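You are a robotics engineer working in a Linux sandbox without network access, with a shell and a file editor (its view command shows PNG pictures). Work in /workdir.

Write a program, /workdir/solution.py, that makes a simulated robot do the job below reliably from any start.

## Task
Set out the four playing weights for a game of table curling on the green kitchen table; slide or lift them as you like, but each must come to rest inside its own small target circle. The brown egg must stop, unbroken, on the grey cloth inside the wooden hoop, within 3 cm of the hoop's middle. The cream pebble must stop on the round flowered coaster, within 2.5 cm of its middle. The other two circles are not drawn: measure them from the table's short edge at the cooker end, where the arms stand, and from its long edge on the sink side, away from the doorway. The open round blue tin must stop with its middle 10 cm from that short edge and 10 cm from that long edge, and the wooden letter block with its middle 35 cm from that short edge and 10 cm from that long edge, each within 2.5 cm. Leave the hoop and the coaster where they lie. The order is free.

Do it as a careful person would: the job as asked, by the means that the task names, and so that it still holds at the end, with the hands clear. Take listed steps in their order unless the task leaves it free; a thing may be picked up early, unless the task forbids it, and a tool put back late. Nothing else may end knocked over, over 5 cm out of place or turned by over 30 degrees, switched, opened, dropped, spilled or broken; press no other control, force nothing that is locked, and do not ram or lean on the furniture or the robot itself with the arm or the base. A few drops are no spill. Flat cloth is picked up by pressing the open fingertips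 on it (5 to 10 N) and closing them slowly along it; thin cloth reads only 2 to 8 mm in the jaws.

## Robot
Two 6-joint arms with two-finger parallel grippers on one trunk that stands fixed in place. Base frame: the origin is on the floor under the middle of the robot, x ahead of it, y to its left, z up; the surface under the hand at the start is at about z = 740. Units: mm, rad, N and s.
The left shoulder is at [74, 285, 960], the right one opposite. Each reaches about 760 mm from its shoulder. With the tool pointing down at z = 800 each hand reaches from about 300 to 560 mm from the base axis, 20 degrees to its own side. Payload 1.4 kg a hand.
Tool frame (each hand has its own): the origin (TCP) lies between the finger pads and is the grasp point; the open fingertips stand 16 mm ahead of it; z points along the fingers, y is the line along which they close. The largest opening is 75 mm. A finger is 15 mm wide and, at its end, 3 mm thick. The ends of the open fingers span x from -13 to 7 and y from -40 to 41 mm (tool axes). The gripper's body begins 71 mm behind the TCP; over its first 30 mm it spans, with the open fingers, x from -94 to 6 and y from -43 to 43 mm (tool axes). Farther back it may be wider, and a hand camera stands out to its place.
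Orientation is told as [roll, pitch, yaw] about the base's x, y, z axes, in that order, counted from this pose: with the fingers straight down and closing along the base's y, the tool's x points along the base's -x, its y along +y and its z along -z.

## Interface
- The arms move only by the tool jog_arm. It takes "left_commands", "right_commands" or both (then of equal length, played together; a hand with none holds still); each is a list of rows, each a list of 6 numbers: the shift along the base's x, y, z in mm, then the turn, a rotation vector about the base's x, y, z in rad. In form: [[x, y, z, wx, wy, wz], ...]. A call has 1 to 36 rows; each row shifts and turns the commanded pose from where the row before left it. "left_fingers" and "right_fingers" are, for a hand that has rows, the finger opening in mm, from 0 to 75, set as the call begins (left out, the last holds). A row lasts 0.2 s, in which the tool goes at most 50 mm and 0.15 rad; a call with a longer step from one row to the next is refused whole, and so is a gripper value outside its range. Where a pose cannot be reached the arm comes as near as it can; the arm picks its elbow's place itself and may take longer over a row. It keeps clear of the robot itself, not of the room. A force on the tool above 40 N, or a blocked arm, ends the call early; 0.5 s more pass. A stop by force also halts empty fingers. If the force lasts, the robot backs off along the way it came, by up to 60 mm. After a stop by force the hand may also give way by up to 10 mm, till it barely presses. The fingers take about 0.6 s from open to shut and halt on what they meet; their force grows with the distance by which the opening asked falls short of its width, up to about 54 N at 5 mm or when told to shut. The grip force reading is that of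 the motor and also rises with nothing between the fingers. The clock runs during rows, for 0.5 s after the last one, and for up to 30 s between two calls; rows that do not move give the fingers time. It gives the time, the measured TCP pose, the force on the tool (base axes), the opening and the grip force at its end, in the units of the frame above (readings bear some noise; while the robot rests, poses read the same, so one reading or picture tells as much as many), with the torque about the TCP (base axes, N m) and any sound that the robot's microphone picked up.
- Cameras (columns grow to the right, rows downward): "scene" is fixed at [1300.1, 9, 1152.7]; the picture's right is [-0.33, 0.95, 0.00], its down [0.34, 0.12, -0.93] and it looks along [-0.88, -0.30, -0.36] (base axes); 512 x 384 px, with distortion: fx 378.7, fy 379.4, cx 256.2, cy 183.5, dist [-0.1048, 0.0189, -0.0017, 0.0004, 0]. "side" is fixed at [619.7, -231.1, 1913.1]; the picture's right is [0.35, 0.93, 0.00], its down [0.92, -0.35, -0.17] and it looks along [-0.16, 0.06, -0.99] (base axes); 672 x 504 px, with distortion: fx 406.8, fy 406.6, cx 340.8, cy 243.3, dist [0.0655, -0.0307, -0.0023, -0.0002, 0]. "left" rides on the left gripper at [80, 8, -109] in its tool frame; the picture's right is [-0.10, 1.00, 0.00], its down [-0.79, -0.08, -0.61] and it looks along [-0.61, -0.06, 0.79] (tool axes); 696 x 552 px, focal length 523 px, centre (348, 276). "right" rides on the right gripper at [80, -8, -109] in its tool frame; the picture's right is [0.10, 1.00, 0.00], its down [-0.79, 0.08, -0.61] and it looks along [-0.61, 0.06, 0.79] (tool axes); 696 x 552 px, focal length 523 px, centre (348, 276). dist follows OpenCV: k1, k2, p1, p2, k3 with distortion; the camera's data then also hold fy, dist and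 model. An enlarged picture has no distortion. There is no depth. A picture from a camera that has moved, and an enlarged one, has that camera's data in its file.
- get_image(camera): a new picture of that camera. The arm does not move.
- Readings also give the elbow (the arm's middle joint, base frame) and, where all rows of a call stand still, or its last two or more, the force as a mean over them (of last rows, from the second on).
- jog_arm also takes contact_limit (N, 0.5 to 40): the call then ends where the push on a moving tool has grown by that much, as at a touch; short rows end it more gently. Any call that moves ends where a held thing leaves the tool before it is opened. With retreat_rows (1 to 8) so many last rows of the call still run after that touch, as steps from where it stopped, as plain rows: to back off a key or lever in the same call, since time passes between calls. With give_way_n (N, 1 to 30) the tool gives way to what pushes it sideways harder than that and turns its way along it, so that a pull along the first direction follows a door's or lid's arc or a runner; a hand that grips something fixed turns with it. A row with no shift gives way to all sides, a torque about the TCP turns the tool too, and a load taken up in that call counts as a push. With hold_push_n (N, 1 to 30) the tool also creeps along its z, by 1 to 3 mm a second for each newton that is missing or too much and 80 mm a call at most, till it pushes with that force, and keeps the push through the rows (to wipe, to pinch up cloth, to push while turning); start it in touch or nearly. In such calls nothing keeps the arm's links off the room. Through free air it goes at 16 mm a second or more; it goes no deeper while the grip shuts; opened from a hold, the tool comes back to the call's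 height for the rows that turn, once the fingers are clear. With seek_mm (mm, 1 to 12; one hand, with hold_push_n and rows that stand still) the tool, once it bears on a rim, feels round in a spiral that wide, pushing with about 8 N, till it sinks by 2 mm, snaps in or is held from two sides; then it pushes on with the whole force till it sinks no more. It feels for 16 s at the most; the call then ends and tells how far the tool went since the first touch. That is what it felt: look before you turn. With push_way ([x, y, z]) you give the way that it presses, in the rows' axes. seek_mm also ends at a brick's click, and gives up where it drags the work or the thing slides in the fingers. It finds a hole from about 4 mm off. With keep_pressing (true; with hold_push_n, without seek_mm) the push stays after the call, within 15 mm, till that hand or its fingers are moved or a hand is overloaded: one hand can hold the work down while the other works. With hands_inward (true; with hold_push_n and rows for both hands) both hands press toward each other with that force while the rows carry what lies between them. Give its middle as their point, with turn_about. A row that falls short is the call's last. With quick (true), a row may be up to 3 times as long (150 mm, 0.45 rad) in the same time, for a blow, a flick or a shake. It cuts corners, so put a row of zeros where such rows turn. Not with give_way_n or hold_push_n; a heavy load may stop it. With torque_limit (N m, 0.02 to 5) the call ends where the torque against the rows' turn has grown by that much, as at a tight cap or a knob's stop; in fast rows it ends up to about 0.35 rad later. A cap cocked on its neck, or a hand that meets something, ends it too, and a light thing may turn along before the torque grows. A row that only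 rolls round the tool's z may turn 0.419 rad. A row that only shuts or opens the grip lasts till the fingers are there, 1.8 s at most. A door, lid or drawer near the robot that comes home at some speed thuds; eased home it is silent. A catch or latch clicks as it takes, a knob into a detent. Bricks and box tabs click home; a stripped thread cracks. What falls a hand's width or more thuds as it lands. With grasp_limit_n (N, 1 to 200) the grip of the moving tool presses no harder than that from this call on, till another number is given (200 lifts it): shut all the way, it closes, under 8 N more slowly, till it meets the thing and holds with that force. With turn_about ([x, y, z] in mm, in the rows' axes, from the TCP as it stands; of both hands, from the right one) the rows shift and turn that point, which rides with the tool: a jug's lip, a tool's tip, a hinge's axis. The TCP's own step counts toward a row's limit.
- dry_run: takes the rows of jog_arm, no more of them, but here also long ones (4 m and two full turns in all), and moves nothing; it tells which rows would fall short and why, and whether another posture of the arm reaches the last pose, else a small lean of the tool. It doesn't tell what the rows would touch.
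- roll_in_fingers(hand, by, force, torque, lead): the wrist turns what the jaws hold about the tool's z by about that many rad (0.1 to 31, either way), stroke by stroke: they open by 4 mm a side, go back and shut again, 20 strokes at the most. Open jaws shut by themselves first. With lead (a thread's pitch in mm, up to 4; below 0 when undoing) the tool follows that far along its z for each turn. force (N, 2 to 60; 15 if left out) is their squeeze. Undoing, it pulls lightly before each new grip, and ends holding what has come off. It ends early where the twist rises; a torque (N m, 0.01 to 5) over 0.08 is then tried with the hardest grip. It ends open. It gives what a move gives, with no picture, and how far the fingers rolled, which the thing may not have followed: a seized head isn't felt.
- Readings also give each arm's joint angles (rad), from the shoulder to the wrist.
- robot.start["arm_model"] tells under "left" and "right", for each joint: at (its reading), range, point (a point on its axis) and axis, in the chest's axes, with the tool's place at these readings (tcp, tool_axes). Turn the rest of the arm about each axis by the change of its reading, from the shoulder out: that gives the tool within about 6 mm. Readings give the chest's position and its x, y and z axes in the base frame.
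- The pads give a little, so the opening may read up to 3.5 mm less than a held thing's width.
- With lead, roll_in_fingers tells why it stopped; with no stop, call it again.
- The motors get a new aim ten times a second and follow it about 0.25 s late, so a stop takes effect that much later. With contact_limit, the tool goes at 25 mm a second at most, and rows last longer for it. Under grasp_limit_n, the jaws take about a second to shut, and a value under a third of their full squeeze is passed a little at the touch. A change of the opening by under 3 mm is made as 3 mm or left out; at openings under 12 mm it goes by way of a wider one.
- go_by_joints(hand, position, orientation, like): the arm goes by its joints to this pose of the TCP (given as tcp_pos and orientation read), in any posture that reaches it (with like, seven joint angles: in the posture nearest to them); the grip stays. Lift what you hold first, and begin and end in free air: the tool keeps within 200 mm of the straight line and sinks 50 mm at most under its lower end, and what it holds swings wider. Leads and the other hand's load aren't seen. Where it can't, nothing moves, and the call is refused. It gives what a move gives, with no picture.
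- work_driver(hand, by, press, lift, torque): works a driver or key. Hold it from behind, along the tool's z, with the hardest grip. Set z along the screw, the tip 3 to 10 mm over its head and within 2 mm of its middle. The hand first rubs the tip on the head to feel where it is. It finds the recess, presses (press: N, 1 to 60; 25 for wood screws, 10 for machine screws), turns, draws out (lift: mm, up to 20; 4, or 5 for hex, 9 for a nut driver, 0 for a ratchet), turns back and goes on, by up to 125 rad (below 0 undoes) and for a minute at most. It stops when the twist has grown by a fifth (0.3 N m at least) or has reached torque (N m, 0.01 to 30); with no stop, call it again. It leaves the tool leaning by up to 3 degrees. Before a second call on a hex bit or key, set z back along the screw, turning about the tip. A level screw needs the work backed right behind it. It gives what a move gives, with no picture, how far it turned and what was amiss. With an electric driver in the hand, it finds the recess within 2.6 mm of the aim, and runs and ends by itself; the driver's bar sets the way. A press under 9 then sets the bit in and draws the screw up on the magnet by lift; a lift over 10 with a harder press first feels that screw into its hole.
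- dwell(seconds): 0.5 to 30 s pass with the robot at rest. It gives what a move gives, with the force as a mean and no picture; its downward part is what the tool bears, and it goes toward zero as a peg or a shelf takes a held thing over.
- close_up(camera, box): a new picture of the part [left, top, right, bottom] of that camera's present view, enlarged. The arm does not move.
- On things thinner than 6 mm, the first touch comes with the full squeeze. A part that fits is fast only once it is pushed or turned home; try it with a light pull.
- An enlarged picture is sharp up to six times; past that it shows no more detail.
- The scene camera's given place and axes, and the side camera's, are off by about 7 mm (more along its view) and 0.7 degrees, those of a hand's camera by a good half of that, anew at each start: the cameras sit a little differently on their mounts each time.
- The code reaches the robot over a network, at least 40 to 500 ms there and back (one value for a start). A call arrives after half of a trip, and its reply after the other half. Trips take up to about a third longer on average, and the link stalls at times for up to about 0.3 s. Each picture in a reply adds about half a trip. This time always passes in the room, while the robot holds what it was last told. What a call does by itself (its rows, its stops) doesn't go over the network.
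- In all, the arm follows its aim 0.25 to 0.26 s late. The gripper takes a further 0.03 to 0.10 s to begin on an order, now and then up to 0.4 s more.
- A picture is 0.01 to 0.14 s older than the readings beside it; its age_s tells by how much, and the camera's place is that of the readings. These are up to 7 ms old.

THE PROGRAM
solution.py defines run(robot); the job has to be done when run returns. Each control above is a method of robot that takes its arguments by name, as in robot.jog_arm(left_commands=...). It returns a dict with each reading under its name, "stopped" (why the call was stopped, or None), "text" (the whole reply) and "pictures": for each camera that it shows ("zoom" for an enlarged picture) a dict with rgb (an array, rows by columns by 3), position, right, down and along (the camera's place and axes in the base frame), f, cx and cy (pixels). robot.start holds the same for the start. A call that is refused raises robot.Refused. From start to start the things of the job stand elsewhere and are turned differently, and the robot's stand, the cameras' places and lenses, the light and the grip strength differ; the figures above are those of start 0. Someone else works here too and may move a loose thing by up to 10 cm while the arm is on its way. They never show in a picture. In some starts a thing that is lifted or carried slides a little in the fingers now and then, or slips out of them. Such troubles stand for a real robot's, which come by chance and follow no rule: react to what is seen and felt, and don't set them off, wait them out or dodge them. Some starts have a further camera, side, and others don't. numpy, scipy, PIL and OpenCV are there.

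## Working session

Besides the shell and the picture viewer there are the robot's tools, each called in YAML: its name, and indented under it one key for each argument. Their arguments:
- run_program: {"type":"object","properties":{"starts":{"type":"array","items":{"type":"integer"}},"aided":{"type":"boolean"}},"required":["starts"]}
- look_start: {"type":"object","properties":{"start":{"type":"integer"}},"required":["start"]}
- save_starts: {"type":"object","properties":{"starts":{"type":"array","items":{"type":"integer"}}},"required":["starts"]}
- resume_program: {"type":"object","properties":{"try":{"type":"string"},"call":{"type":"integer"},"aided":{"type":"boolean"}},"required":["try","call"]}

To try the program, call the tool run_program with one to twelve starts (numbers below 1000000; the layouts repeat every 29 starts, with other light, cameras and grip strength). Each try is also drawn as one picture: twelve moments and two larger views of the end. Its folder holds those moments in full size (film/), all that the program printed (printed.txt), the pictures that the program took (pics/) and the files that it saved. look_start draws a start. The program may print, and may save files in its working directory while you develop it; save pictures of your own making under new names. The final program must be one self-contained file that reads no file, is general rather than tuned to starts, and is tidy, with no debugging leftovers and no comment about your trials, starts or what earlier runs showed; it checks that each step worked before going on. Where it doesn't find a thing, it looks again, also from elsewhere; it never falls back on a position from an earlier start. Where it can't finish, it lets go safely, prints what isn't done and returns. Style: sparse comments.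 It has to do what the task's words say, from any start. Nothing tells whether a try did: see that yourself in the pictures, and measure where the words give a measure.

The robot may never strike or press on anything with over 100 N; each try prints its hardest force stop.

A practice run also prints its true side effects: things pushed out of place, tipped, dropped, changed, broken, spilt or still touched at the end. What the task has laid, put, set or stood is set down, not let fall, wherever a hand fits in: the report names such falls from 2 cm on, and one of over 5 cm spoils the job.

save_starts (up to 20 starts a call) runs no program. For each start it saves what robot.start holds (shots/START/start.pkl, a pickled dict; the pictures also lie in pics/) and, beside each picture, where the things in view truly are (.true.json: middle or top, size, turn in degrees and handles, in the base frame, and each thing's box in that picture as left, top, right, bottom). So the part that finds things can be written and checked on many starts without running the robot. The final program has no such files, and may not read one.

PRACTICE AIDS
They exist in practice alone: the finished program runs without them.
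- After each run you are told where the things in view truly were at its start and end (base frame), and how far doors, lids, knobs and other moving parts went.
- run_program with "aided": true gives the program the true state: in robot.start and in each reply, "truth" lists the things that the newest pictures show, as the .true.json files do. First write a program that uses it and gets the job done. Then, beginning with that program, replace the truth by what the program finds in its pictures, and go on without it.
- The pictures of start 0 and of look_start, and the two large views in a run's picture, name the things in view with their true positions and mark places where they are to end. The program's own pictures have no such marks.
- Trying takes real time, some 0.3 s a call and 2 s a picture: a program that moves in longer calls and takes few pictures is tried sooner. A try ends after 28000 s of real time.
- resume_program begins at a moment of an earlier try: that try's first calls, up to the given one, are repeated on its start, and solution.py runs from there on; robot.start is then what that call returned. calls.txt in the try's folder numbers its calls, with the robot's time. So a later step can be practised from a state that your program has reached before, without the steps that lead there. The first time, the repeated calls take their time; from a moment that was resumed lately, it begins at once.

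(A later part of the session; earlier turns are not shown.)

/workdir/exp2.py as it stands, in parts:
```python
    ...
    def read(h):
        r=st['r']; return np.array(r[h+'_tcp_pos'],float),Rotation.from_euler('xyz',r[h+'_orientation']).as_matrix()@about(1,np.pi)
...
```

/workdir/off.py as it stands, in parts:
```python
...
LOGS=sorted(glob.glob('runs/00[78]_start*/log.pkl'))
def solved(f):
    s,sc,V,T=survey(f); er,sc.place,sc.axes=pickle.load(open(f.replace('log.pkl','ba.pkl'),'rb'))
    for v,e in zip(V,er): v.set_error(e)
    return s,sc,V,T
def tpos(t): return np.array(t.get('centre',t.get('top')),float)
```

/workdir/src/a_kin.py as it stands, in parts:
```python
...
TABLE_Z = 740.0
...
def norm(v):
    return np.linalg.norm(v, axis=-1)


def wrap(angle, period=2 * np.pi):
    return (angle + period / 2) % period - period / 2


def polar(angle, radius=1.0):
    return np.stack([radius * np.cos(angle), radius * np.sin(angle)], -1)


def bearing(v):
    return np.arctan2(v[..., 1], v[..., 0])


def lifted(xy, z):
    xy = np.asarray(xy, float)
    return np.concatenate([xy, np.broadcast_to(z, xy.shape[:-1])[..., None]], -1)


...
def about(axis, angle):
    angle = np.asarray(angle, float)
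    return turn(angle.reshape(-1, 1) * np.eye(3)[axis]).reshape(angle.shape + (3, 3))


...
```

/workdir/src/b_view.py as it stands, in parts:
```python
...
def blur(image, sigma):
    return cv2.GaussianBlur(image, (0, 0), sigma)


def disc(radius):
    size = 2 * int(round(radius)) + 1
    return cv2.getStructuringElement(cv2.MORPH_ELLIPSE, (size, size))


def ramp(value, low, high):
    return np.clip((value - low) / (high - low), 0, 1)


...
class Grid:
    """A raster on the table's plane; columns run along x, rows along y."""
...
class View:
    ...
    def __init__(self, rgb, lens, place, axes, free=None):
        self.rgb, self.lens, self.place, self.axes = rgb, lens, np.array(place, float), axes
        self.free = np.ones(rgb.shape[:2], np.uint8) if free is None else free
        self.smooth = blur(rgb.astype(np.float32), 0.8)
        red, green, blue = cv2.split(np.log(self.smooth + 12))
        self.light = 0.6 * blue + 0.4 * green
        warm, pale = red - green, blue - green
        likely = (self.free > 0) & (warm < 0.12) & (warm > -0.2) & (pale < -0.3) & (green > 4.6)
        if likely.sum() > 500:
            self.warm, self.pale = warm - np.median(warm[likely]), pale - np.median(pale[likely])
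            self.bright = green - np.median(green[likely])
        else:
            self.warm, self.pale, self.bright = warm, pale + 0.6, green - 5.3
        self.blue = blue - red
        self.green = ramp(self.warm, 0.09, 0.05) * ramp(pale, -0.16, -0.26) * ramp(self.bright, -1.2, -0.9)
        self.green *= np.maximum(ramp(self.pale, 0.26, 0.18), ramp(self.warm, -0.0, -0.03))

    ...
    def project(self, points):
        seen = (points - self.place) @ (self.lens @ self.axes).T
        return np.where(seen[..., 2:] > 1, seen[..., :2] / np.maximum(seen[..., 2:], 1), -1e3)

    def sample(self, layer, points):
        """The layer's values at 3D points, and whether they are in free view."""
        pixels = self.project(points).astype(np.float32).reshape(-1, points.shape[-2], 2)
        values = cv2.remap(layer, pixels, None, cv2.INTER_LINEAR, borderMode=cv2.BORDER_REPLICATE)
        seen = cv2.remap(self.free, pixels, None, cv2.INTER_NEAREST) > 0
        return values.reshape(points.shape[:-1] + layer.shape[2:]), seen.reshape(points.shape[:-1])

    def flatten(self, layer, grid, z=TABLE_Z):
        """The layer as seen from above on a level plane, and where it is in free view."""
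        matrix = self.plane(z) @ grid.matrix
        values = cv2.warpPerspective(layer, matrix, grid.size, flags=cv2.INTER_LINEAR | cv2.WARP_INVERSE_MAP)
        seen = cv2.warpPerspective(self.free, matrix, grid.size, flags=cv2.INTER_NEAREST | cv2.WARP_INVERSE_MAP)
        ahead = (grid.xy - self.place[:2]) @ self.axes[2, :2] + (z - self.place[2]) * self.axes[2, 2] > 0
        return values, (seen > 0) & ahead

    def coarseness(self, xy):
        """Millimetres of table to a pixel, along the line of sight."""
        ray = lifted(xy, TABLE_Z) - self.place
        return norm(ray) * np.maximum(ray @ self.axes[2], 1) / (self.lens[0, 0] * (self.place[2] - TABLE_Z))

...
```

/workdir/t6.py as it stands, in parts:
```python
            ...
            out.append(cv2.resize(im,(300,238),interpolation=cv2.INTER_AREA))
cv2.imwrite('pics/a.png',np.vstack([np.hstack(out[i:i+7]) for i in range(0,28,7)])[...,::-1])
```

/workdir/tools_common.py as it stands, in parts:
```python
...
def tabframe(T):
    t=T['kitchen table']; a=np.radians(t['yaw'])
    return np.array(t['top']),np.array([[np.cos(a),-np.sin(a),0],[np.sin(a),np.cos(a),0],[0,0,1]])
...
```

View /workdir/pics/l1.png

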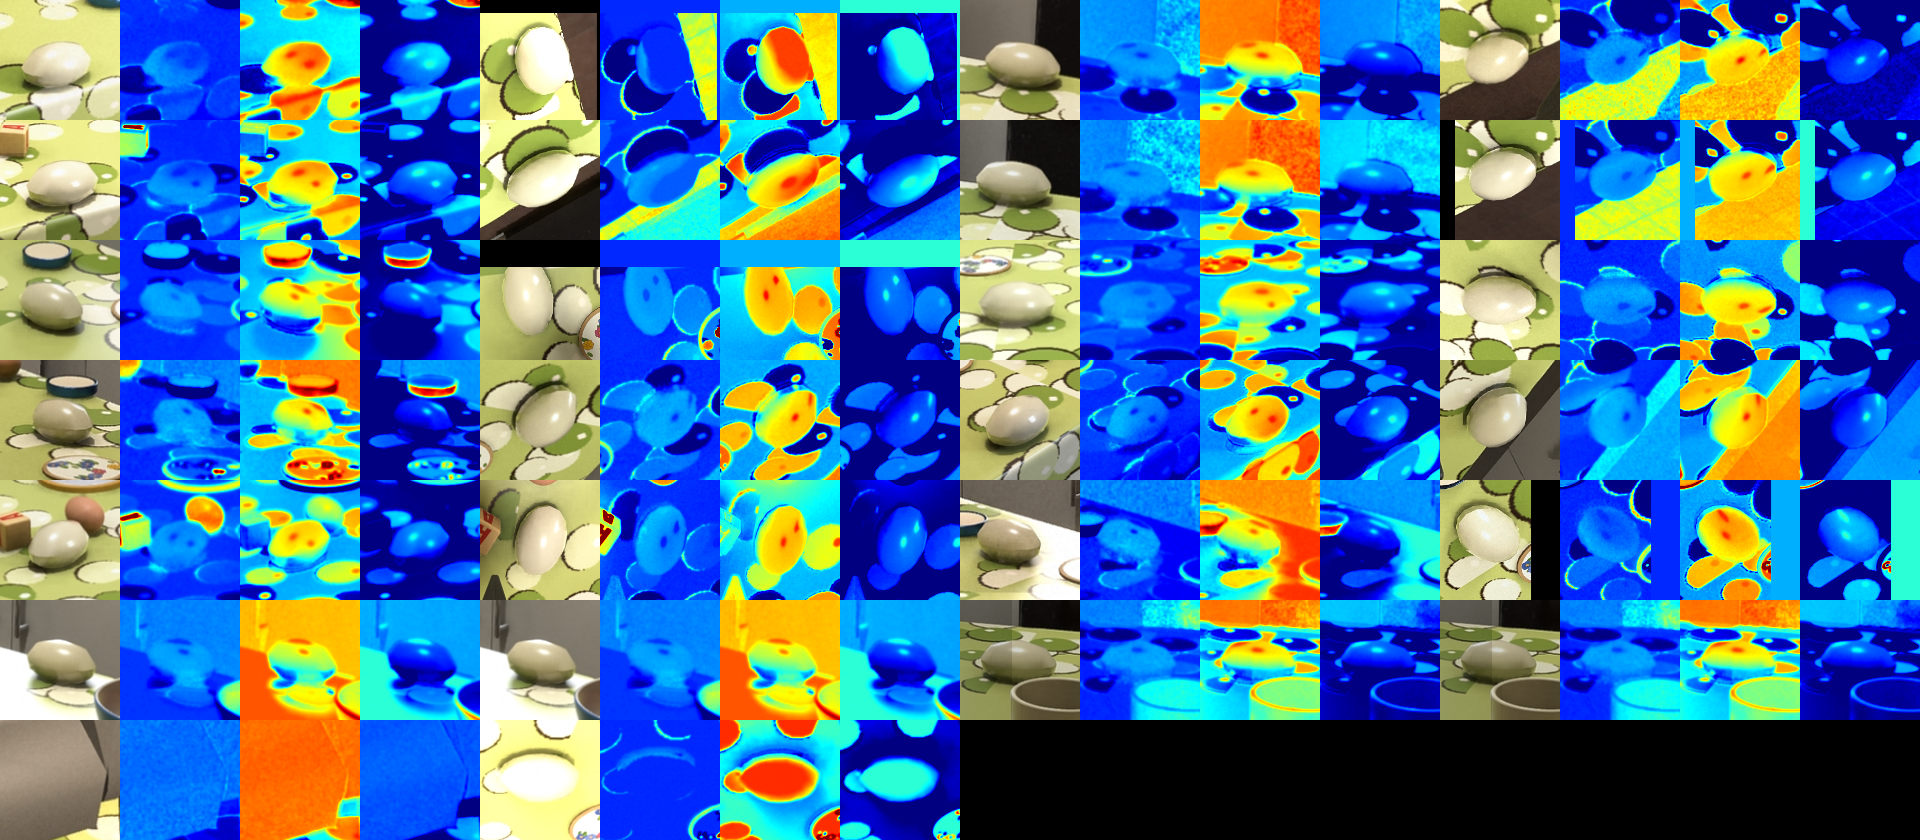

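View /workdir/pics/l2.png

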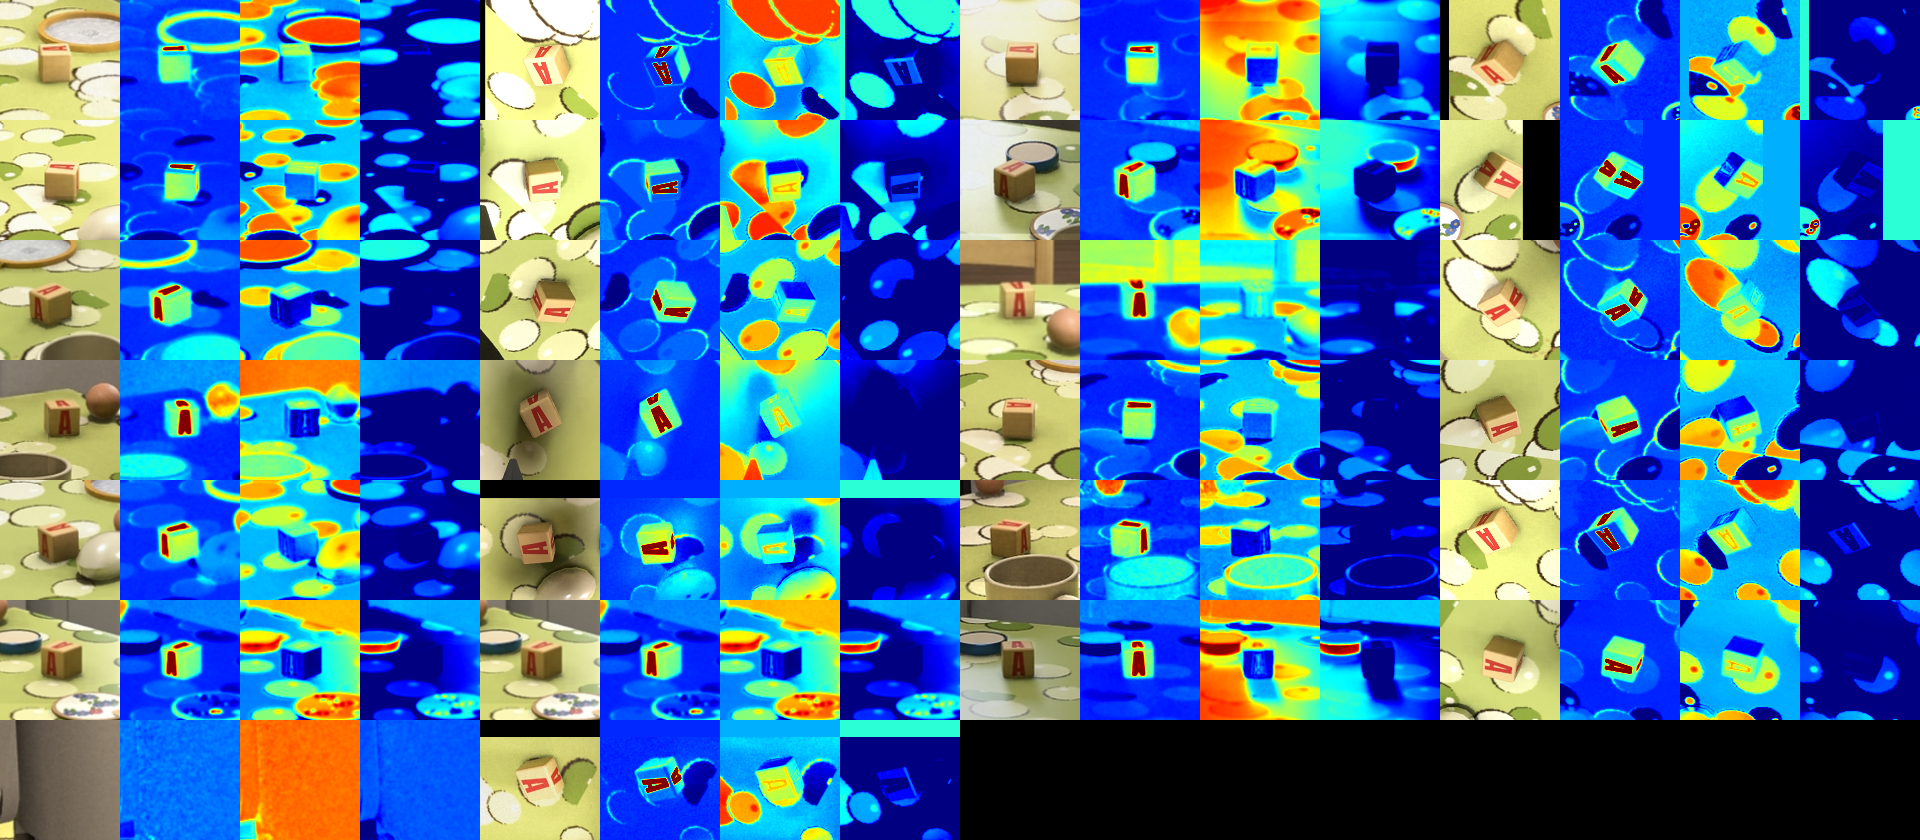

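View /workdir/pics/l4.png

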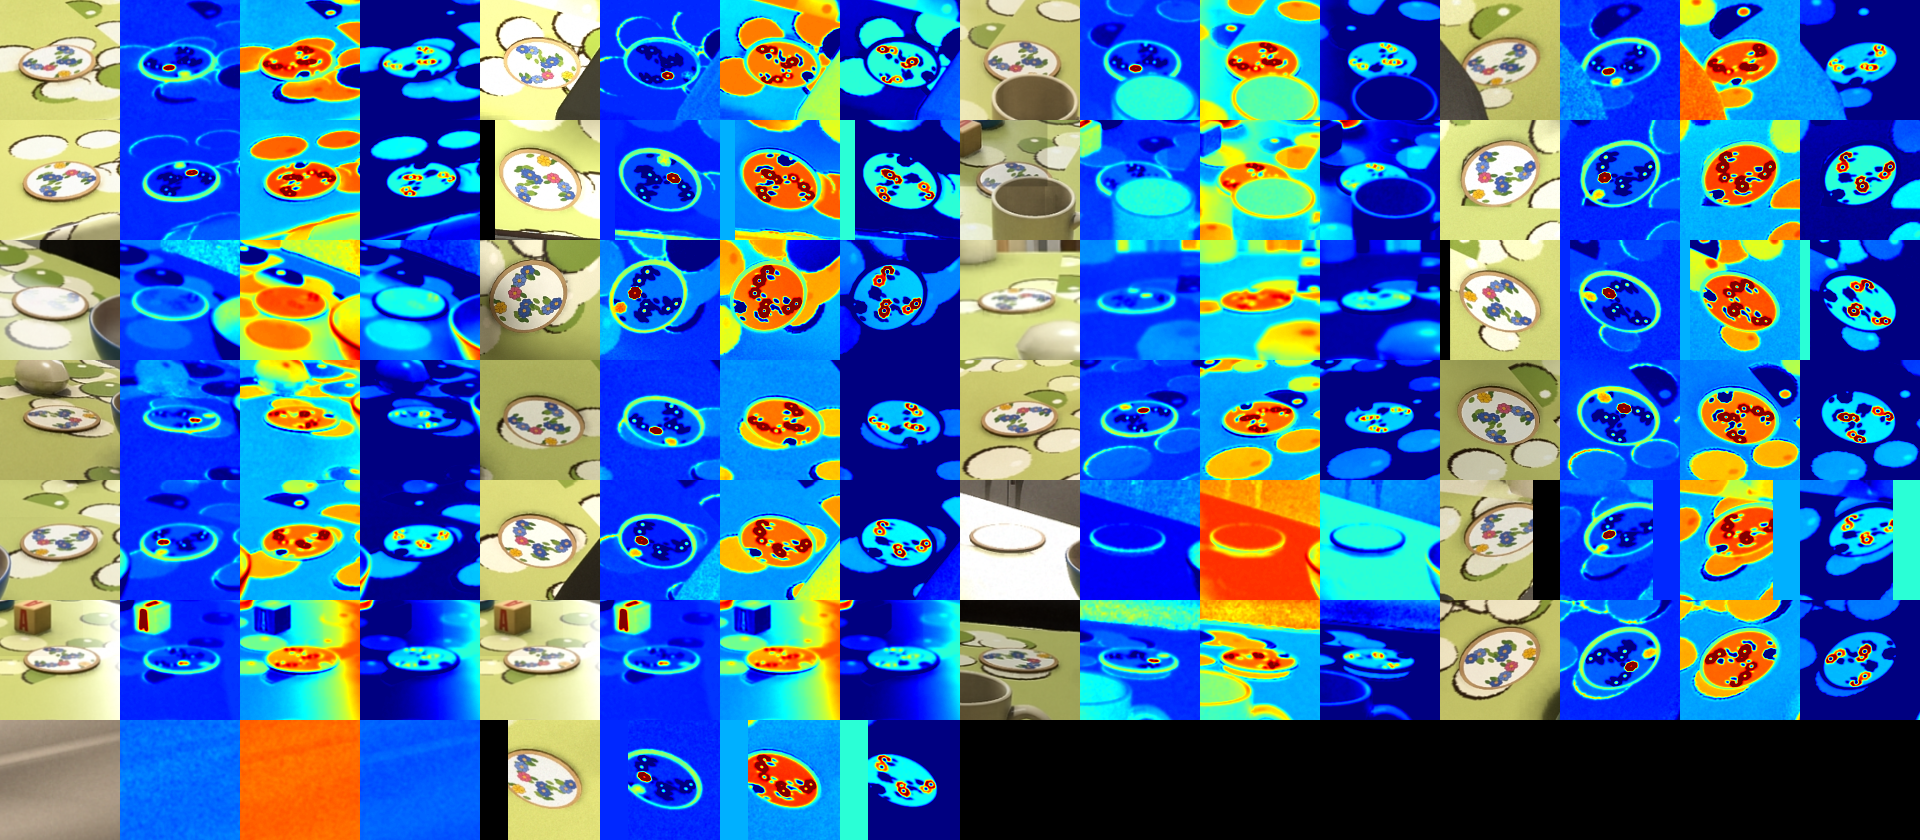

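```bash
cd /workdir && cat > src/d_find.py <<'E'


# ---------------------------------------------------------------- the table and the things on it

ROOM = Grid((80, -800), (1200, 800), 2)


class Table:
    """The table's top; its own x runs from the cooker end, its y from the sink side."""

    def __init__(self, views):
        points, normals, weights, greens = [], [], [], []
        for view in views:
            green, seen = view.flatten(view.green * ramp(view.bright, -0.8, -0.5), ROOM)
            seen = cv2.erode(seen.astype(np.uint8), disc(3)) > 0
            trust = 1 / np.maximum(view.coarseness(ROOM.xy), 2)
            slope = np.stack(np.gradient(-blur(green, 1.5))[::-1], -1)
            edge = seen & (norm(slope) > 0.08)
            facing_away = (slope * (ROOM.xy - view.place[:2])).sum(-1) > 0
            points.append(ROOM.xy[edge])
            normals.append(bearing(slope[edge]))
            weights.append((norm(slope) * trust * np.where(facing_away, 1, 0.15))[edge])
            greens.append(seen & (cv2.erode(green, disc(4)) > 0.5))
        points, normals, weights = map(np.concatenate, (points, normals, weights))
        cloth = ROOM.xy[np.any(greens, axis=0)]

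        def side(angle):
            along = np.abs(wrap(normals - angle)) < 0.2
            votes, bins = np.histogram(points[along] @ polar(angle), 1500, (-1500, 1500), weights=weights[along])
            beyond = np.histogram(cloth @ polar(angle), bins)[0][::-1].cumsum()[::-1] / len(cloth)
            votes = ndimage.gaussian_filter1d(votes, 1.5) * ramp(beyond, 0.15, 0.03)
            return votes.max(), bins[votes.argmax()] + 1

        quarters = np.arange(4) * np.pi / 2
        angle = 0.0
        for steps in (np.arange(0, 90, 1.5), np.arange(-1.5, 1.5, 0.15)):
            angle = max(angle + np.radians(steps), key=lambda a: sum(side(a + k)[0] for k in quarters))
        votes, reach = np.array([side(angle + k) for k in quarters]).T
        extent = np.percentile(cloth @ polar(angle + quarters).T, 99.7, axis=0)
        reach = np.where(votes > 3, reach, extent)
        lengths = reach + np.roll(reach, 2)
        end = min((k for k in range(4) if lengths[k] == lengths.max()), key=lambda k: reach[(k + 2) % 4] * -1)
        sink = (end - 1) % 4
        self.axes = -polar(angle + quarters[[end, sink]])
        self.corner = -reach[[end, sink]] @ self.axes
        self.size = lengths[[end, sink]]
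        self.certainty = votes[[end, sink]].min()

    def place(self, own):
        return self.corner + np.asarray(own) @ self.axes

    def inset(self, xy):
        """How far inside the nearest edge a point lies."""
        own = (xy - self.corner) @ self.axes.T
        return np.minimum(own, self.size - own).min(-1)
E
cat > t8.py <<'E'
exec(open('off.py').read())
for f in (sys.argv[1:] or LOGS):
    s,sc,V,T=solved(f); t=time.time(); tb=Table([sc]+V); dt=time.time()-t
    o,R=tc.tabframe(T); c=(o+R@[-427.5,308.5,0])[:2]
    print(s,T['kitchen table']['yaw'],'yaw err %.1f'%np.degrees(wrap(bearing(tb.axes[0])-np.radians(T['kitchen table']['yaw']))),'corner err',(tb.corner-c)@R[:2,:2],tb.size,'%.1f %.1fs'%(tb.certainty,dt), 'robot in table frame',(-tb.corner)@tb.axes.T)
E
python t8.py
```

```text
8 0.0 yaw err 0.6 corner err [ 8.8 -3.3] [850. 608.] 3.8 1.5s robot in table frame [-209.  253.]
0 -45.0 yaw err 0.4 corner err [ -4.6 133.4] [856.  749.8] 2.1 1.4s robot in table frame [-147.   440.8]
12 90.0 yaw err 0.3 corner err [  2.9 -21.1] [837.2 606. ] 30.5 1.4s robot in table frame [ 301. -261.]
13 0.0 yaw err -0.1 corner err [-6.1  6. ] [855.8 620. ] 28.5 1.3s robot in table frame [-191.  165.]
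14 0.0 yaw err 0.1 corner err [ 5.2 -1. ] [845. 614.] 26.1 1.3s robot in table frame [-203.  107.]
17 0.0 yaw err 0.1 corner err [ 1.  -0.8] [844.4 612. ] 25.9 1.2s robot in table frame [-249.  207.]
18 0.0 yaw err 0.1 corner err [-6.9  3. ] [860. 620.] 20.0 1.2s robot in table frame [-191.  161.]
2 0.0 yaw err -0.1 corner err [ 7.9 -6. ] [850. 610.] 28.8 1.3s robot in table frame [-205.  153.]
3 0.0 yaw err 0.1 corner err [-4.8 -7. ] [850. 610.] 29.8 1.3s robot in table frame [-193.  101.]
4 0.0 yaw err 0.1 corner err [  2.6 183.9] [854.  796.9] 2.1 1.4s robot in table frame [-201.   341.9]
5 0.0 yaw err 0.0 corner err [-0.5 -3.5] [841. 612.] 20.0 1.4s robot in table frame [-197.  105.]
7 0.0 yaw err 0.1 corner err [-10.9  -9. ] [841.1 610. ] 31.8 1.2s robot in table frame [-187.  149.]
9 45.0 yaw err -0.3 corner err [-4.9  1.7] [860. 614.] 36.4 1.2s robot in table frame [ -93. -139.]
```

```bash
cd /workdir && python - <<'E'
s=open('src/d_find.py').read()
s=s.replace("""        points, normals, weights, greens = [], [], [], []
""","""        points, normals, weights, cloth, top = [], [], [], False, False
""")
s=s.replace("""            greens.append(seen & (cv2.erode(green, disc(4)) > 0.5))
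""","""            green = seen & (cv2.erode(green, disc(4)) > 0.5)
            cloth |= green
            top |= green & (norm(ROOM.xy - view.place[:2]) < view.place[2] - TABLE_Z)
""")
s=s.replace("cloth = ROOM.xy[np.any(greens, axis=0)]","cloth, top = ROOM.xy[cloth], ROOM.xy[top]")
s=s.replace("np.histogram(cloth @ polar(angle), bins)[0][::-1].cumsum()[::-1] / len(cloth)","np.histogram(top @ polar(angle), bins)[0][::-1].cumsum()[::-1] / len(top)")
s=s.replace("""        self.certainty = votes""","""        self.votes = votes[(end + np.arange(4)) % 4]
        self.certainty = votes""")
open('src/d_find.py','w').write(s)
E
sed -i "s/tb.size,/tb.size,tb.votes,/" t8.py; python t8.py
```

```text
8 0.0 yaw err 0.6 corner err [ 8.8 -3.3] [850. 608.] [28.4 32.4  3.4 31.2] 28.4 1.5s robot in table frame [-209.  253.]
0 -45.0 yaw err 0.0 corner err [-3.1  0.5] [858. 614.] [ 8.7  8.9 11.3 29.7] 8.7 1.3s robot in table frame [-145.  309.]
12 90.0 yaw err 0.3 corner err [  2.9 -21.1] [837.2 606. ] [30.5 21.3  2.9 47.9] 30.5 1.3s robot in table frame [ 301. -261.]
13 0.0 yaw err -90.2 corner err [425.9   4.9] [620. 432.] [28.5 37.3 23.3  4.4] 4.4 1.3s robot in table frame [165. 623.]
14 0.0 yaw err 0.1 corner err [ 5.2 -1. ] [845. 614.] [26.1 28.7  1.7 38.3] 26.1 1.2s robot in table frame [-203.  107.]
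17 0.0 yaw err -89.9 corner err [427.    0.3] [612. 426.] [25.9 43.6 38.2  4. ] 4.0 1.2s robot in table frame [207. 675.]
18 0.0 yaw err 0.1 corner err [-6.9  3. ] [860. 620.] [33.  12.3  6.8 38. ] 33.0 1.2s robot in table frame [-191.  161.]
2 0.0 yaw err -0.1 corner err [ 7.9 -6. ] [850. 610.] [42.7 54.4 13.3 28.8] 28.8 1.4s robot in table frame [-205.  153.]
3 0.0 yaw err 0.1 corner err [-4.8 -7. ] [850. 610.] [30.5 28.8 16.1 29.8] 29.8 1.2s robot in table frame [-193.  101.]
4 0.0 yaw err -89.9 corner err [431.1   2.1] [614. 428.] [39.8 31.1 17.4  5.4] 5.4 1.2s robot in table frame [159. 629.]
5 0.0 yaw err 0.0 corner err [-0.5 -3.5] [841. 612.] [40.7 30.8  2.3 29.2] 29.2 1.3s robot in table frame [-197.  105.]
7 0.0 yaw err 0.1 corner err [-10.9  -9. ] [841.1 610. ] [31.8 34.4  2.3 32.4] 31.8 1.2s robot in table frame [-187.  149.]
9 45.0 yaw err -0.3 corner err [-4.9  1.7] [860. 614.] [38.9  8.4  8.3 36.4] 36.4 1.3s robot in table frame [ -93. -139.]
```

```bash
cd /workdir && python - <<'E'
s=open('src/d_find.py').read()
s=s.replace("""            beyond = np.histogram(top @ polar(angle), bins)[0][::-1].cumsum()[::-1] / len(top)
            votes = ndimage.gaussian_filter1d(votes, 1.5) * ramp(beyond, 0.15, 0.03)
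""","""            votes = ndimage.gaussian_filter1d(votes, 1.5)
            for area, share in ((top, 0.95), (cloth, 0.72)):
                votes[bins[1:] < np.quantile(area @ polar(angle), share)] = 0
""")
s=s.replace("cloth, top = ROOM.xy[cloth], ROOM.xy[top]","cloth, top = ROOM.xy[cloth][::7], ROOM.xy[top][::7]")
s=s.replace("votes > 3,","votes > 5,")
open('src/d_find.py','w').write(s)
E
python t8.py
```

```text
8 0.0 yaw err 0.6 corner err [ 8.8 -3.3] [839.3 608. ] [28.4 32.4  3.4 31.2] 28.4 1.6s robot in table frame [-209.  253.]
0 -45.0 yaw err 0.0 corner err [-3.1  0.5] [858. 614.] [ 8.7  8.9 11.3 29.7] 8.7 1.4s robot in table frame [-145.  309.]
12 90.0 yaw err 0.3 corner err [  2.9 -21.1] [837.2 606. ] [30.5 21.3  2.9 47.9] 30.5 1.5s robot in table frame [ 301. -261.]
13 0.0 yaw err -0.1 corner err [-6.1  6. ] [855.7 620. ] [37.3 23.3  2.3 28.5] 28.5 1.4s robot in table frame [-191.  165.]
14 0.0 yaw err 0.1 corner err [ 5.2 -1. ] [846.3 614. ] [26.1 28.7  1.7 38.3] 26.1 1.6s robot in table frame [-203.  107.]
17 0.0 yaw err 0.1 corner err [ 1.  -0.8] [844. 612.] [43.6 38.2  2.2 25.9] 25.9 1.4s robot in table frame [-249.  207.]
18 0.0 yaw err 0.1 corner err [-6.9  3. ] [860. 620.] [33.  12.3  6.8 38. ] 33.0 1.5s robot in table frame [-191.  161.]
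2 0.0 yaw err -0.1 corner err [ 7.9 -6. ] [850. 610.] [42.7 54.4 13.3 28.8] 28.8 1.6s robot in table frame [-205.  153.]
3 0.0 yaw err 0.1 corner err [-4.8 -7. ] [850. 610.] [30.5 28.8 16.1 29.8] 29.8 1.5s robot in table frame [-193.  101.]
4 0.0 yaw err 0.1 corner err [3.1 1. ] [839.2 614. ] [31.1 17.4  4.5 39.8] 31.1 1.5s robot in table frame [-201.  159.]
5 0.0 yaw err 0.0 corner err [-0.5 -3.5] [841.7 612. ] [40.7 30.8  2.3 29.2] 29.2 1.6s robot in table frame [-197.  105.]
7 0.0 yaw err 0.1 corner err [-10.9  -9. ] [840.6 610. ] [31.8 34.4  2.1 32.4] 31.8 1.5s robot in table frame [-187.  149.]
9 45.0 yaw err -0.3 corner err [-4.9  1.7] [860. 614.] [38.9  8.4  8.3 36.4] 36.4 1.5s robot in table frame [ -93. -139.]
```

```bash
cd /workdir && sed -i '/self.votes = /d' src/d_find.py && sed -i 's/tb.votes,//' t8.py && cat >> src/d_find.py <<'E'


def ellipsoid(length, width, height):
    around, up = np.meshgrid(np.linspace(0, 2 * np.pi, 48), np.linspace(-1.5, 1.5, 21))
    points = np.dstack([polar(around, np.cos(up)), np.sin(up) + 1]).reshape(-1, 3)
    return points * [length, width, height] / 2


def cylinder(width, height):
    return np.vstack([lifted(polar(np.linspace(0, 2 * np.pi, 48), width / 2), z) for z in (0.0, height)])


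def cube(size):
    return np.array([(x, y, z) for x in (-0.5, 0.5) for y in (-0.5, 0.5) for z in (0, 1)]) * size


def spots(length, width, z):
    """Points spread evenly over a level ellipse."""
    count = np.arange(48)
    return lifted(polar(count * 2.39996, np.sqrt((count + 0.5) / 48)) * [length / 2, width / 2], z)


def egg_colours(view):
    red = cv2.dilate(ramp(view.warm, 0.6, 0.75), disc(6))
    brown = ramp(view.warm, 0.12, 0.24) * (1 - red) * ramp(view.bright, -1.7, -1.3)
    return brown, brown


def pebble_colours(view):
    lines = cv2.morphologyEx(view.bright, cv2.MORPH_BLACKHAT, disc(5))
    smooth = ramp(cv2.dilate(lines, disc(3)), 0.22, 0.1)
    plain = ramp(view.warm, 0.19, 0.13) * ramp(view.warm, -0.06, -0.02) * ramp(view.blue, 0.15, 0.08)
    cream = plain * ramp(view.pale, 0.05, 0.22) * ramp(view.bright, -1.3, -0.9)
    return (0.4 * plain + 0.6 * cream) * ramp(lines, 0.3, 0.12), cream * smooth


def block_colours(view):
    washed_out = ramp(view.smooth[..., 1], 235, 250) * ramp(view.pale, 0.05, 0.15)
    return np.maximum(ramp(view.warm, 0.07, 0.16), 0.6 * washed_out), 1.8 * ramp(view.warm, 0.36, 0.55)


def tin_colours(view):
    return cv2.dilate(ramp(view.blue, 0.05, 0.3), disc(1)), ramp(view.pale, 0.1, 0.25) * ramp(view.blue, 0.25, 0.1)


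def coaster_colours(view):
    return ramp(view.warm, 0.06, 0.16), 6 * ramp(view.blue, 0.13, 0.3)


def hoop_colours(view):
    return ramp(view.warm, 0.09, 0.2), ramp(view.pale, 0.2, 0.35) * ramp(view.blue, 0.3, 0.2)


class Thing:
    """A thing's shape and looks, and where it was last seen.

    `colours` rates a view's pixels as its rim and as its face; `period` is the turn after which
    it looks the same; a `ringed` thing is first sought by its rim.
    """

    def __init__(self, name, body, face, colours, period=0.0, ringed=False):
        self.name, self.body, self.face, self.colours = name, body, face, colours
        self.period, self.ringed = period, ringed
        self.length, self.width, self.height = np.ptp(body, axis=0)
        self.xy, self.yaw, self.base_z = None, 0.0, TABLE_Z

    def posed(self, points, xy=None, yaw=None):
        xy, yaw = (self.xy, self.yaw) if xy is None else (xy, yaw)
        return points @ about(2, yaw).T + lifted(xy, self.base_z)

    def layers(self, view):
        if self.name not in view.cache:
            rim, face = self.colours(view)
            view.cache[self.name] = np.dstack([view.light, view.warm, view.pale, rim]), face
        return view.cache[self.name]

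    def outline(self, view, xy, yaw):
        """Points along the outline as the view sees it, and their outward normals."""
        body = self.posed(self.body, xy, yaw)
        loop = body[cv2.convexHull(view.project(body).astype(np.float32), returnPoints=False)[:, 0]]
        loop = np.vstack([loop, loop[:1]])
        run = np.r_[0, norm(np.diff(view.project(loop), axis=0)).cumsum()]
        before, points, after = (np.column_stack([np.interp((np.arange(48) + lead) * run[-1] / 48, run, c, period=run[-1])
                                                  for c in loop.T]) for lead in (0.2, 0.5, 0.8))
        normals = np.cross(after - before, points - view.place)
        normals *= np.sign(np.sum(normals * (points - body.mean(0))))
        return points, normals / (norm(normals)[:, None] + 1e-9)

    def likeness(self, views, xy, yaw, shifts, gap):
        """How well the thing, at each shift from this pose, explains the views (0 to 1)."""
        total, weight, shifts = 0.0, 0.25, lifted(shifts, 0.0)[:, None]
        for view in views:
            depth = (self.posed(self.body, xy, yaw) - view.place) @ view.axes[2]
            if depth.min() < 10:
                continue
            points, normals = self.outline(view, xy, yaw)
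            if not view.sample(view.free, points[None])[1].any():
                continue
            rim, face = self.layers(view)
            pixel = depth.mean() / view.lens[0, 0]
            (inner, inner_seen), (outer, outer_seen) = (
                view.sample(rim, points + shifts + normals * sign * max(gap, 1.5 * pixel)) for sign in (-1, 1))
            seen = inner_seen & outer_seen
            contrast = norm((inner - outer)[..., :3] * [1, 2.5, 1.5])
            edge = (inner[..., 3] * contrast / (contrast + 0.15) * seen).sum(1) / (seen.sum(1) + 1)
            filling, face_seen = view.sample(face, self.posed(self.face, xy, yaw) + shifts)
            filling = np.minimum(((filling * face_seen).sum(1) + 1) / (face_seen.sum(1) + 2), 1)
            share = seen.mean() * min(1, 1 / pixel)
            total, weight = total + share * edge * filling, weight + share
        return total / weight + np.zeros(len(shifts))

    def settle(self, views, xy, yaw, stages):
        """Moves a pose uphill; a stage is (step in mm, turns to try)."""
        for step, turns in stages:
            shifts = Grid((-3.5 * step,) * 2, (4 * step,) * 2, step).xy.reshape(-1, 2)
            yaws = yaw + (turns if self.period else np.zeros(1))
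            scores = np.array([self.likeness(views, xy, angle, shifts, max(step, 1.3)) for angle in yaws])
            best = np.maximum(scores - 0.93 * scores.max(), 0) + 1e-12
            xy = xy + best.sum(0) @ shifts / best.sum()
            yaw = yaws[scores.max(1).argmax()] if step > 2 else best.sum(1) @ yaws / best.sum()
        return scores.max(), xy, yaw

    def hints(self, views, grid, allowed, count):
        """Places at which the colours are right."""
        radius = (self.width / 2 - 2 if self.ringed else self.face[:, 1].max()) / grid.step
        kernel = disc(radius + 1).astype(np.float32)
        if self.ringed:
            kernel[2:-2, 2:-2] -= disc(radius - 1)
        total, weight = 0.0, 0.3
        for view in views:
            rim, face = self.layers(view)
            flat, seen = view.flatten(rim[..., 3] if self.ringed else face, grid, self.base_z + self.face[0, 2])
            total = total + cv2.filter2D(flat * seen, -1, kernel / kernel.sum())
            weight = weight + cv2.filter2D(seen.astype(np.float32), -1, kernel / kernel.sum())
        score = blur(total / weight, 1) * allowed
        peaks = (score == ndimage.maximum_filter(score, int(25 / grid.step))) & (score > 0.1)
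        return list(grid.xy[peaks][np.argsort(-score[peaks])[:count]])

    def search(self, views, starts):
        """The best pose near any of these places, with its likeness."""
        all_round = np.arange(0, self.period or 1, np.pi / 12)
        rough = sorted((self.settle(views, xy, 0.0, [(4, all_round)]) for xy in starts), key=lambda fit: -fit[0])
        stages = [(2, np.linspace(-0.26, 0.26, 7)), (0.7, np.linspace(-0.1, 0.1, 5))]
        self.fits = sorted((self.settle(views, xy, yaw, stages) for _, xy, yaw in rough[:4]), key=lambda fit: -fit[0])
        return self.fits[0] if self.fits else (0, None, 0)


def make_things():
    return {thing.name: thing for thing in (
        Thing("egg", ellipsoid(56, 43, 42), spots(44, 32, 21), egg_colours, np.pi),
        Thing("pebble", ellipsoid(90, 60, 43), spots(70, 44, 27), pebble_colours, np.pi),
        Thing("tin", cylinder(66, 16), spots(44, 44, 14), tin_colours, ringed=True),
        Thing("block", cube(36), spots(24, 24, 36), block_colours, np.pi / 2),
        Thing("coaster", cylinder(90, 4), spots(70, 70, 4), coaster_colours),
        Thing("hoop", cylinder(132, 8), spots(96, 96, 5), hoop_colours, ringed=True))}
E
python - <<'E'
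s=open('/workdir/src/b_view.py').read()
s=s.replace("""        self.smooth = blur(rgb""","""        self.cache = {}
        self.smooth = blur(rgb""")
open('/workdir/src/b_view.py','w').write(s)
E
cat >> off.py <<'E'
NAMES=dict(egg='egg',pebble='pebble',block='alphabet block',tin='tin of silver polish',coaster='cork coaster',hoop='darning hoop')
E
cat > t9.py <<'E'
exec(open('off.py').read())
for f in (sys.argv[1:] or LOGS):
    s,sc,V,T=solved(f); views=[sc]+V; tb=Table(views); o,R=tc.tabframe(T); c=(o+R@[-427.5,308.5,0])[:2]
    t=time.time(); line=f'{s:2d} '
    for n,th in make_things().items():
        H=th.hints(views,ROOM,tb.inset(ROOM.xy)>10,25 if n=='pebble' else 5)
        sc_,xy,yaw=th.search(views,H)
        tr=T[NAMES[n]]; own=(tpos(tr)[:2]-c)@R[:2,:2]*[1,-1]
        e=(xy-tb.corner)@tb.axes.T-own
        sec=max([x[0] for x in th.fits if norm(x[1]-xy)>25],default=0)
        line+=f"{n[:3]} {sc_:.2f}/{sec:.2f} #{np.argmin(norm(np.array(H)-xy))} ({e[0]:.0f},{e[1]:.0f})"+(f" {np.degrees(wrap(yaw-np.radians(tr.get('yaw',0)),th.period)):.0f}d" if th.period else '')+' | '
    print(line,'%.1fs'%(time.time()-t))
E
python t9.py
```

```text
 8 egg 0.64/0.26 #0 (-0,-3) -5d | peb 0.47/0.29 #0 (-5,-0) 8d | tin 0.40/0.11 #1 (-2,-2) | blo 0.30/0.22 #1 (-2,-5) 2d | coa 0.37/0.03 #2 (-3,-2) | hoo 0.61/0.11 #0 (2,-5) |  8.4s
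 0 egg 0.62/0.39 #0 (2,-3) -2d | peb 0.45/0.29 #0 (4,-2) -2d | tin 0.44/0.09 #2 (2,-1) | blo 0.32/0.18 #1 (3,-2) 2d | coa 0.58/0.10 #1 (2,-1) | hoo 0.55/0.08 #0 (5,1) |  8.3s
12 egg 0.65/0.16 #0 (-1,-3) -6d | peb 0.42/0.31 #0 (-4,-4) -6d | tin 0.44/0.09 #1 (-4,-3) | blo 0.31/0.25 #1 (-4,-3) 3d | coa 0.52/0.11 #2 (-6,-4) | hoo 0.62/0.18 #0 (-3,-7) |  9.0s
13 egg 0.68/0.20 #0 (-1,-1) 1d | peb 0.45/0.27 #1 (3,1) -1d | tin 0.40/0.07 #3 (2,-2) | blo 0.27/0.00 #2 (472,1) -29d | coa 0.42/0.14 #2 (5,-0) | hoo 0.72/0.12 #0 (-0,-3) |  7.1s
14 egg 0.66/0.25 #0 (-1,-2) 1d | peb 0.40/0.32 #0 (-1,-0) -4d | tin 0.36/0.11 #1 (-1,-1) | blo 0.47/0.29 #1 (-1,-1) -1d | coa 0.42/0.11 #1 (0,-2) | hoo 0.65/0.13 #0 (-3,-4) |  7.8s
17 egg 0.64/0.21 #0 (-0,-0) 4d | peb 0.44/0.25 #0 (-6,0) 9d | tin 0.01/0.00 #4 (528,17) | blo 0.31/0.00 #4 (399,-53) 7d | coa 0.13/0.00 #4 (275,-100) | hoo 0.69/0.14 #0 (-1,2) |  7.2s
18 egg 0.36/0.33 #0 (2,487) 60d | peb 0.46/0.44 #2 (-321,190) 1d | tin 0.25/0.07 #1 (10,2) | blo 0.50/0.31 #0 (479,-96) -41d | coa 0.27/0.11 #2 (9,4) | hoo 0.57/0.12 #0 (-1,2) |  7.8s
 2 egg 0.65/0.29 #0 (-1,-3) 0d | peb 0.51/0.36 #0 (-1,-1) -10d | tin 0.37/0.09 #1 (-3,-3) | blo 0.31/0.30 #1 (-2,-5) 2d | coa 0.37/0.12 #1 (-3,-6) | hoo 0.65/0.18 #0 (1,-1) |  7.2s
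 3 egg 0.65/0.35 #0 (0,-3) -3d | peb 0.45/0.34 #0 (-0,-1) -7d | tin 0.35/0.08 #1 (-2,-3) | blo 0.32/0.28 #0 (431,-71) 13d | coa 0.42/0.14 #2 (-2,-4) | hoo 0.66/0.17 #0 (-3,-7) |  7.9s
 4 egg 0.68/0.34 #0 (-0,1) -0d | peb 0.45/0.35 #0 (0,-1) -1d | tin 0.01/0.00 #1 (520,133) | blo 0.40/0.28 #1 (-0,4) -2d | coa 0.10/0.04 #1 (301,-96) | hoo 0.70/0.08 #0 (1,4) |  7.3s
 5 egg 0.66/0.31 #0 (-0,-0) 0d | peb 0.45/0.27 #0 (-4,3) 12d | tin 0.44/0.12 #1 (1,-0) | blo 0.40/0.33 #0 (332,74) -14d | coa 0.54/0.11 #2 (-1,0) | hoo 0.70/0.14 #0 (3,-1) |  8.3s
 7 egg 0.69/0.17 #0 (-1,-1) 5d | peb 0.42/0.30 #0 (-2,-1) -8d | tin 0.31/0.07 #3 (-4,-2) | blo 0.30/0.00 #4 (441,-150) 33d | coa 0.25/0.14 #2 (-4,-2) | hoo 0.68/0.18 #0 (-5,-4) |  7.6s
 9 egg 0.69/0.26 #0 (-0,-2) -6d | peb 0.49/0.23 #0 (2,-3) -7d | tin 0.53/0.10 #3 (2,-2) | blo 0.35/0.22 #2 (3,-0) -3d | coa 0.36/0.11 #3 (3,1) | hoo 0.67/0.10 #0 (-2,3) |  8.2s
```

```bash
cd /workdir && python - <<'E'
s=open('src/d_find.py').read()
a=s.index("    def hints("); b=s.index("    def search(")
s=s[:a]+'''    def hints(self, views, grid, allowed, count):
        """Places at which rim and face have the right colours."""
        ring = disc((self.width / 2 + 1) / grid.step).astype(np.float32)
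        ring[2:-2, 2:-2] -= disc(len(ring) // 2 - 2)
        kernels = ring, disc(self.face[:, 1].max() / grid.step).astype(np.float32)
        total, weight = 0.0, 0.3
        for view in views:
            rim, face = self.layers(view)
            flat, seen = view.flatten(np.dstack([rim[..., 3], face]), grid, self.base_z + self.face[0, 2])
            seen = seen.astype(np.float32)
            shares = [cv2.filter2D(seen, -1, kernel / kernel.sum()) for kernel in kernels]
            rim, face = (np.minimum(cv2.filter2D(flat[..., k] * seen, -1, kernel / kernel.sum()) / (shares[k] + 0.05), 1)
                         for k, kernel in enumerate(kernels))
            total, weight = total + rim * face * shares[0], weight + shares[0]
        score = blur(total / weight, 1) * allowed
        peaks = (score == ndimage.maximum_filter(score, int(25 / grid.step))) & (score > 0.05)
        return list(grid.xy[peaks][np.argsort(-score[peaks])[:count]])

'''+s[b:]
s=s.replace(", ringed=False","").replace(", ringed=True","").replace("self.period, self.ringed = period, ringed","self.period = period").replace("it looks the same; a `ringed` thing is first sought by its rim.","it looks the same.")
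s=s.replace("""    return np.maximum(ramp(view.warm, 0.07, 0.16), 0.6 * washed_out), 1.8 * ramp(view.warm, 0.36, 0.55)
""","""    wood = np.maximum(ramp(view.warm, 0.07, 0.16) * ramp(view.warm, 0.6, 0.42), 0.6 * washed_out)
    letter = ramp(cv2.morphologyEx(view.warm, cv2.MORPH_TOPHAT, disc(16)), 0.15, 0.35) * ramp(view.warm, 0.3, 0.5)
    return wood, 2.2 * letter
""")
open('src/d_find.py','w').write(s)
E
cat > t9.py <<'E'
exec(open('off.py').read())
crops=[]
for f in (sys.argv[2:] or LOGS):
    s,sc,V,T=solved(f); views=[sc]+V; tb=Table(views); o,R=tc.tabframe(T); c=(o+R@[-427.5,308.5,0])[:2]
    t=time.time(); line=f'{s:2d} '
    for n,th in make_things().items():
        H=th.hints(views,ROOM,tb.inset(ROOM.xy)>10,25 if n=='pebble' else 6)
        sc_,xy,yaw=th.search(views,H)
        if xy is None: line+=n+' none | '; continue
        tr=T[NAMES[n]]; own=(tpos(tr)[:2]-c)@R[:2,:2]*[1,-1]
        e=(xy-tb.corner)@tb.axes.T-own
        sec=max([x[0] for x in th.fits if norm(x[1]-xy)>25],default=0)
        line+=f"{n[:3]} {sc_:.2f}/{sec:.2f} #{np.argmin(norm(np.array(H)-xy))} ({e[0]:.0f},{e[1]:.0f})"+(f" {np.degrees(wrap(yaw-np.radians(tr.get('yaw',0)),th.period)):.0f}d" if th.period else '')+' | '
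        if n==sys.argv[1]:
            p=lifted(xy,740+th.height/2)
            for v in [v for v in views if v.sample(v.light,p[None])[1].all()][:3]:
                cc=v.project(p); r=th.length*.8*v.lens[0,0]/((p-v.place)@v.axes[2]); M=np.array([[2*r/220,0,cc[0]-r],[0,2*r/220,cc[1]-r]])
                im=cv2.warpAffine(v.rgb,M,(220,220),flags=cv2.INTER_LINEAR|cv2.WARP_INVERSE_MAP)
                for u in (v.project(th.outline(v,xy,yaw)[0])-cc+r)*110/r: cv2.circle(im,tuple(int(round(x)) for x in u),1,(255,0,255),-1)
                cv2.putText(im,str(s),(2,14),0,.5,(255,0,0)); crops.append(im)
    print(line,'%.1fs'%(time.time()-t))
while len(crops)%9: crops.append(crops[0]*0)
cv2.imwrite('pics/a.png',np.vstack([np.hstack(crops[i:i+9]) for i in range(0,len(crops),9)])[...,::-1])
E
python t9.py pebble
```

```text
 8 egg 0.64/0.26 #0 (-0,-3) -4d | peb 0.47/0.29 #1 (-5,-0) 8d | tin 0.40/0.13 #0 (-2,-2) | blo 0.32/0.26 #0 (-2,-5) 2d | coa 0.37/0.10 #0 (-3,-2) | hoo 0.61/0.07 #0 (2,-5) |  11.0s
 0 egg 0.62/0.38 #0 (2,-3) -2d | peb 0.45/0.29 #0 (4,-2) -2d | tin 0.44/0.11 #0 (2,-1) | blo 0.36/0.18 #1 (3,-2) 1d | coa 0.58/0.11 #0 (2,-1) | hoo 0.55/0.08 #0 (5,1) |  11.1s
12 egg 0.65/0.21 #0 (-1,-3) -6d | peb 0.42/0.32 #0 (-4,-4) -6d | tin 0.44/0.10 #0 (-4,-3) | blo 0.30/0.19 #0 (-6,-4) 0d | coa 0.51/0.11 #0 (-6,-4) | hoo 0.62/0.18 #0 (-3,-7) |  11.4s
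13 egg 0.68/0.19 #0 (-1,-1) 1d | peb 0.44/0.28 #0 (3,0) -2d | tin 0.40/0.15 #0 (2,-3) | blo 0.47/0.25 #0 (-0,-0) -0d | coa 0.42/0.20 #0 (5,-0) | hoo 0.72/0.16 #0 (-0,-3) |  9.4s
14 egg 0.67/0.24 #0 (-1,-2) 0d | peb 0.40/0.32 #0 (-1,-0) -4d | tin 0.36/0.11 #0 (-1,-1) | blo 0.47/0.36 #0 (-1,-1) -1d | coa 0.42/0.15 #0 (0,-1) | hoo 0.65/0.13 #0 (-3,-5) |  10.9s
17 egg 0.64/0.20 #0 (-0,-0) 3d | peb 0.44/0.15 #0 (-6,0) 9d | tin 0.43/0.10 #0 (-1,-2) | blo 0.33/0.25 #0 (1,-3) 1d | coa 0.38/0.20 #1 (-1,-3) | hoo 0.69/0.15 #0 (-1,2) |  9.8s
18 egg 0.36/0.35 #0 (1,487) 71d | peb 0.46/0.44 #0 (-322,190) 2d | tin 0.25/0.12 #0 (10,2) | blo 0.47/0.27 #0 (478,-92) 20d | coa 0.27/0.12 #2 (9,4) | hoo 0.57/0.11 #0 (-1,2) |  9.8s
 2 egg 0.65/0.32 #0 (-1,-3) -0d | peb 0.50/0.36 #0 (-1,-1) -7d | tin 0.37/0.14 #0 (-3,-3) | blo 0.39/0.34 #2 (376,-256) -15d | coa 0.37/0.14 #0 (-3,-6) | hoo 0.65/0.18 #0 (1,-1) |  10.0s
 3 egg 0.65/0.39 #0 (0,-3) -3d | peb 0.45/0.34 #0 (-0,-0) -7d | tin 0.35/0.13 #0 (-2,-3) | blo 0.40/0.29 #2 (432,-105) 33d | coa 0.42/0.22 #1 (-2,-4) | hoo 0.66/0.17 #0 (-3,-7) |  10.2s
 4 egg 0.34/0.29 #1 (-168,275) -67d | peb 0.45/0.35 #0 (0,-1) -1d | tin 0.56/0.19 #0 (0,1) | blo 0.39/0.22 #1 (0,3) 1d | coa 0.47/0.13 #0 (0,1) | hoo 0.70/0.10 #0 (1,4) |  9.7s
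 5 egg 0.66/0.29 #0 (-0,-0) 0d | peb 0.45/0.29 #0 (-4,3) 12d | tin 0.44/0.15 #0 (1,-0) | blo 0.34/0.18 #0 (1,-1) 3d | coa 0.54/0.18 #0 (-1,0) | hoo 0.70/0.16 #0 (3,-1) |  10.4s
 7 egg 0.69/0.21 #0 (-1,-1) 5d | peb 0.42/0.31 #0 (-2,-1) -8d | tin 0.31/0.12 #0 (-4,-2) | blo 0.34/0.24 #2 (-2,-4) 1d | coa 0.25/0.23 #2 (-4,-2) | hoo 0.68/0.18 #0 (-5,-4) |  10.5s
 9 egg 0.69/0.26 #0 (-0,-2) -6d | peb 0.49/0.30 #0 (2,-3) -8d | tin 0.53/0.22 #0 (2,-2) | blo 0.37/0.26 #0 (2,-2) -3d | coa 0.35/0.18 #0 (3,1) | hoo 0.67/0.11 #0 (-2,3) |  10.3s
```

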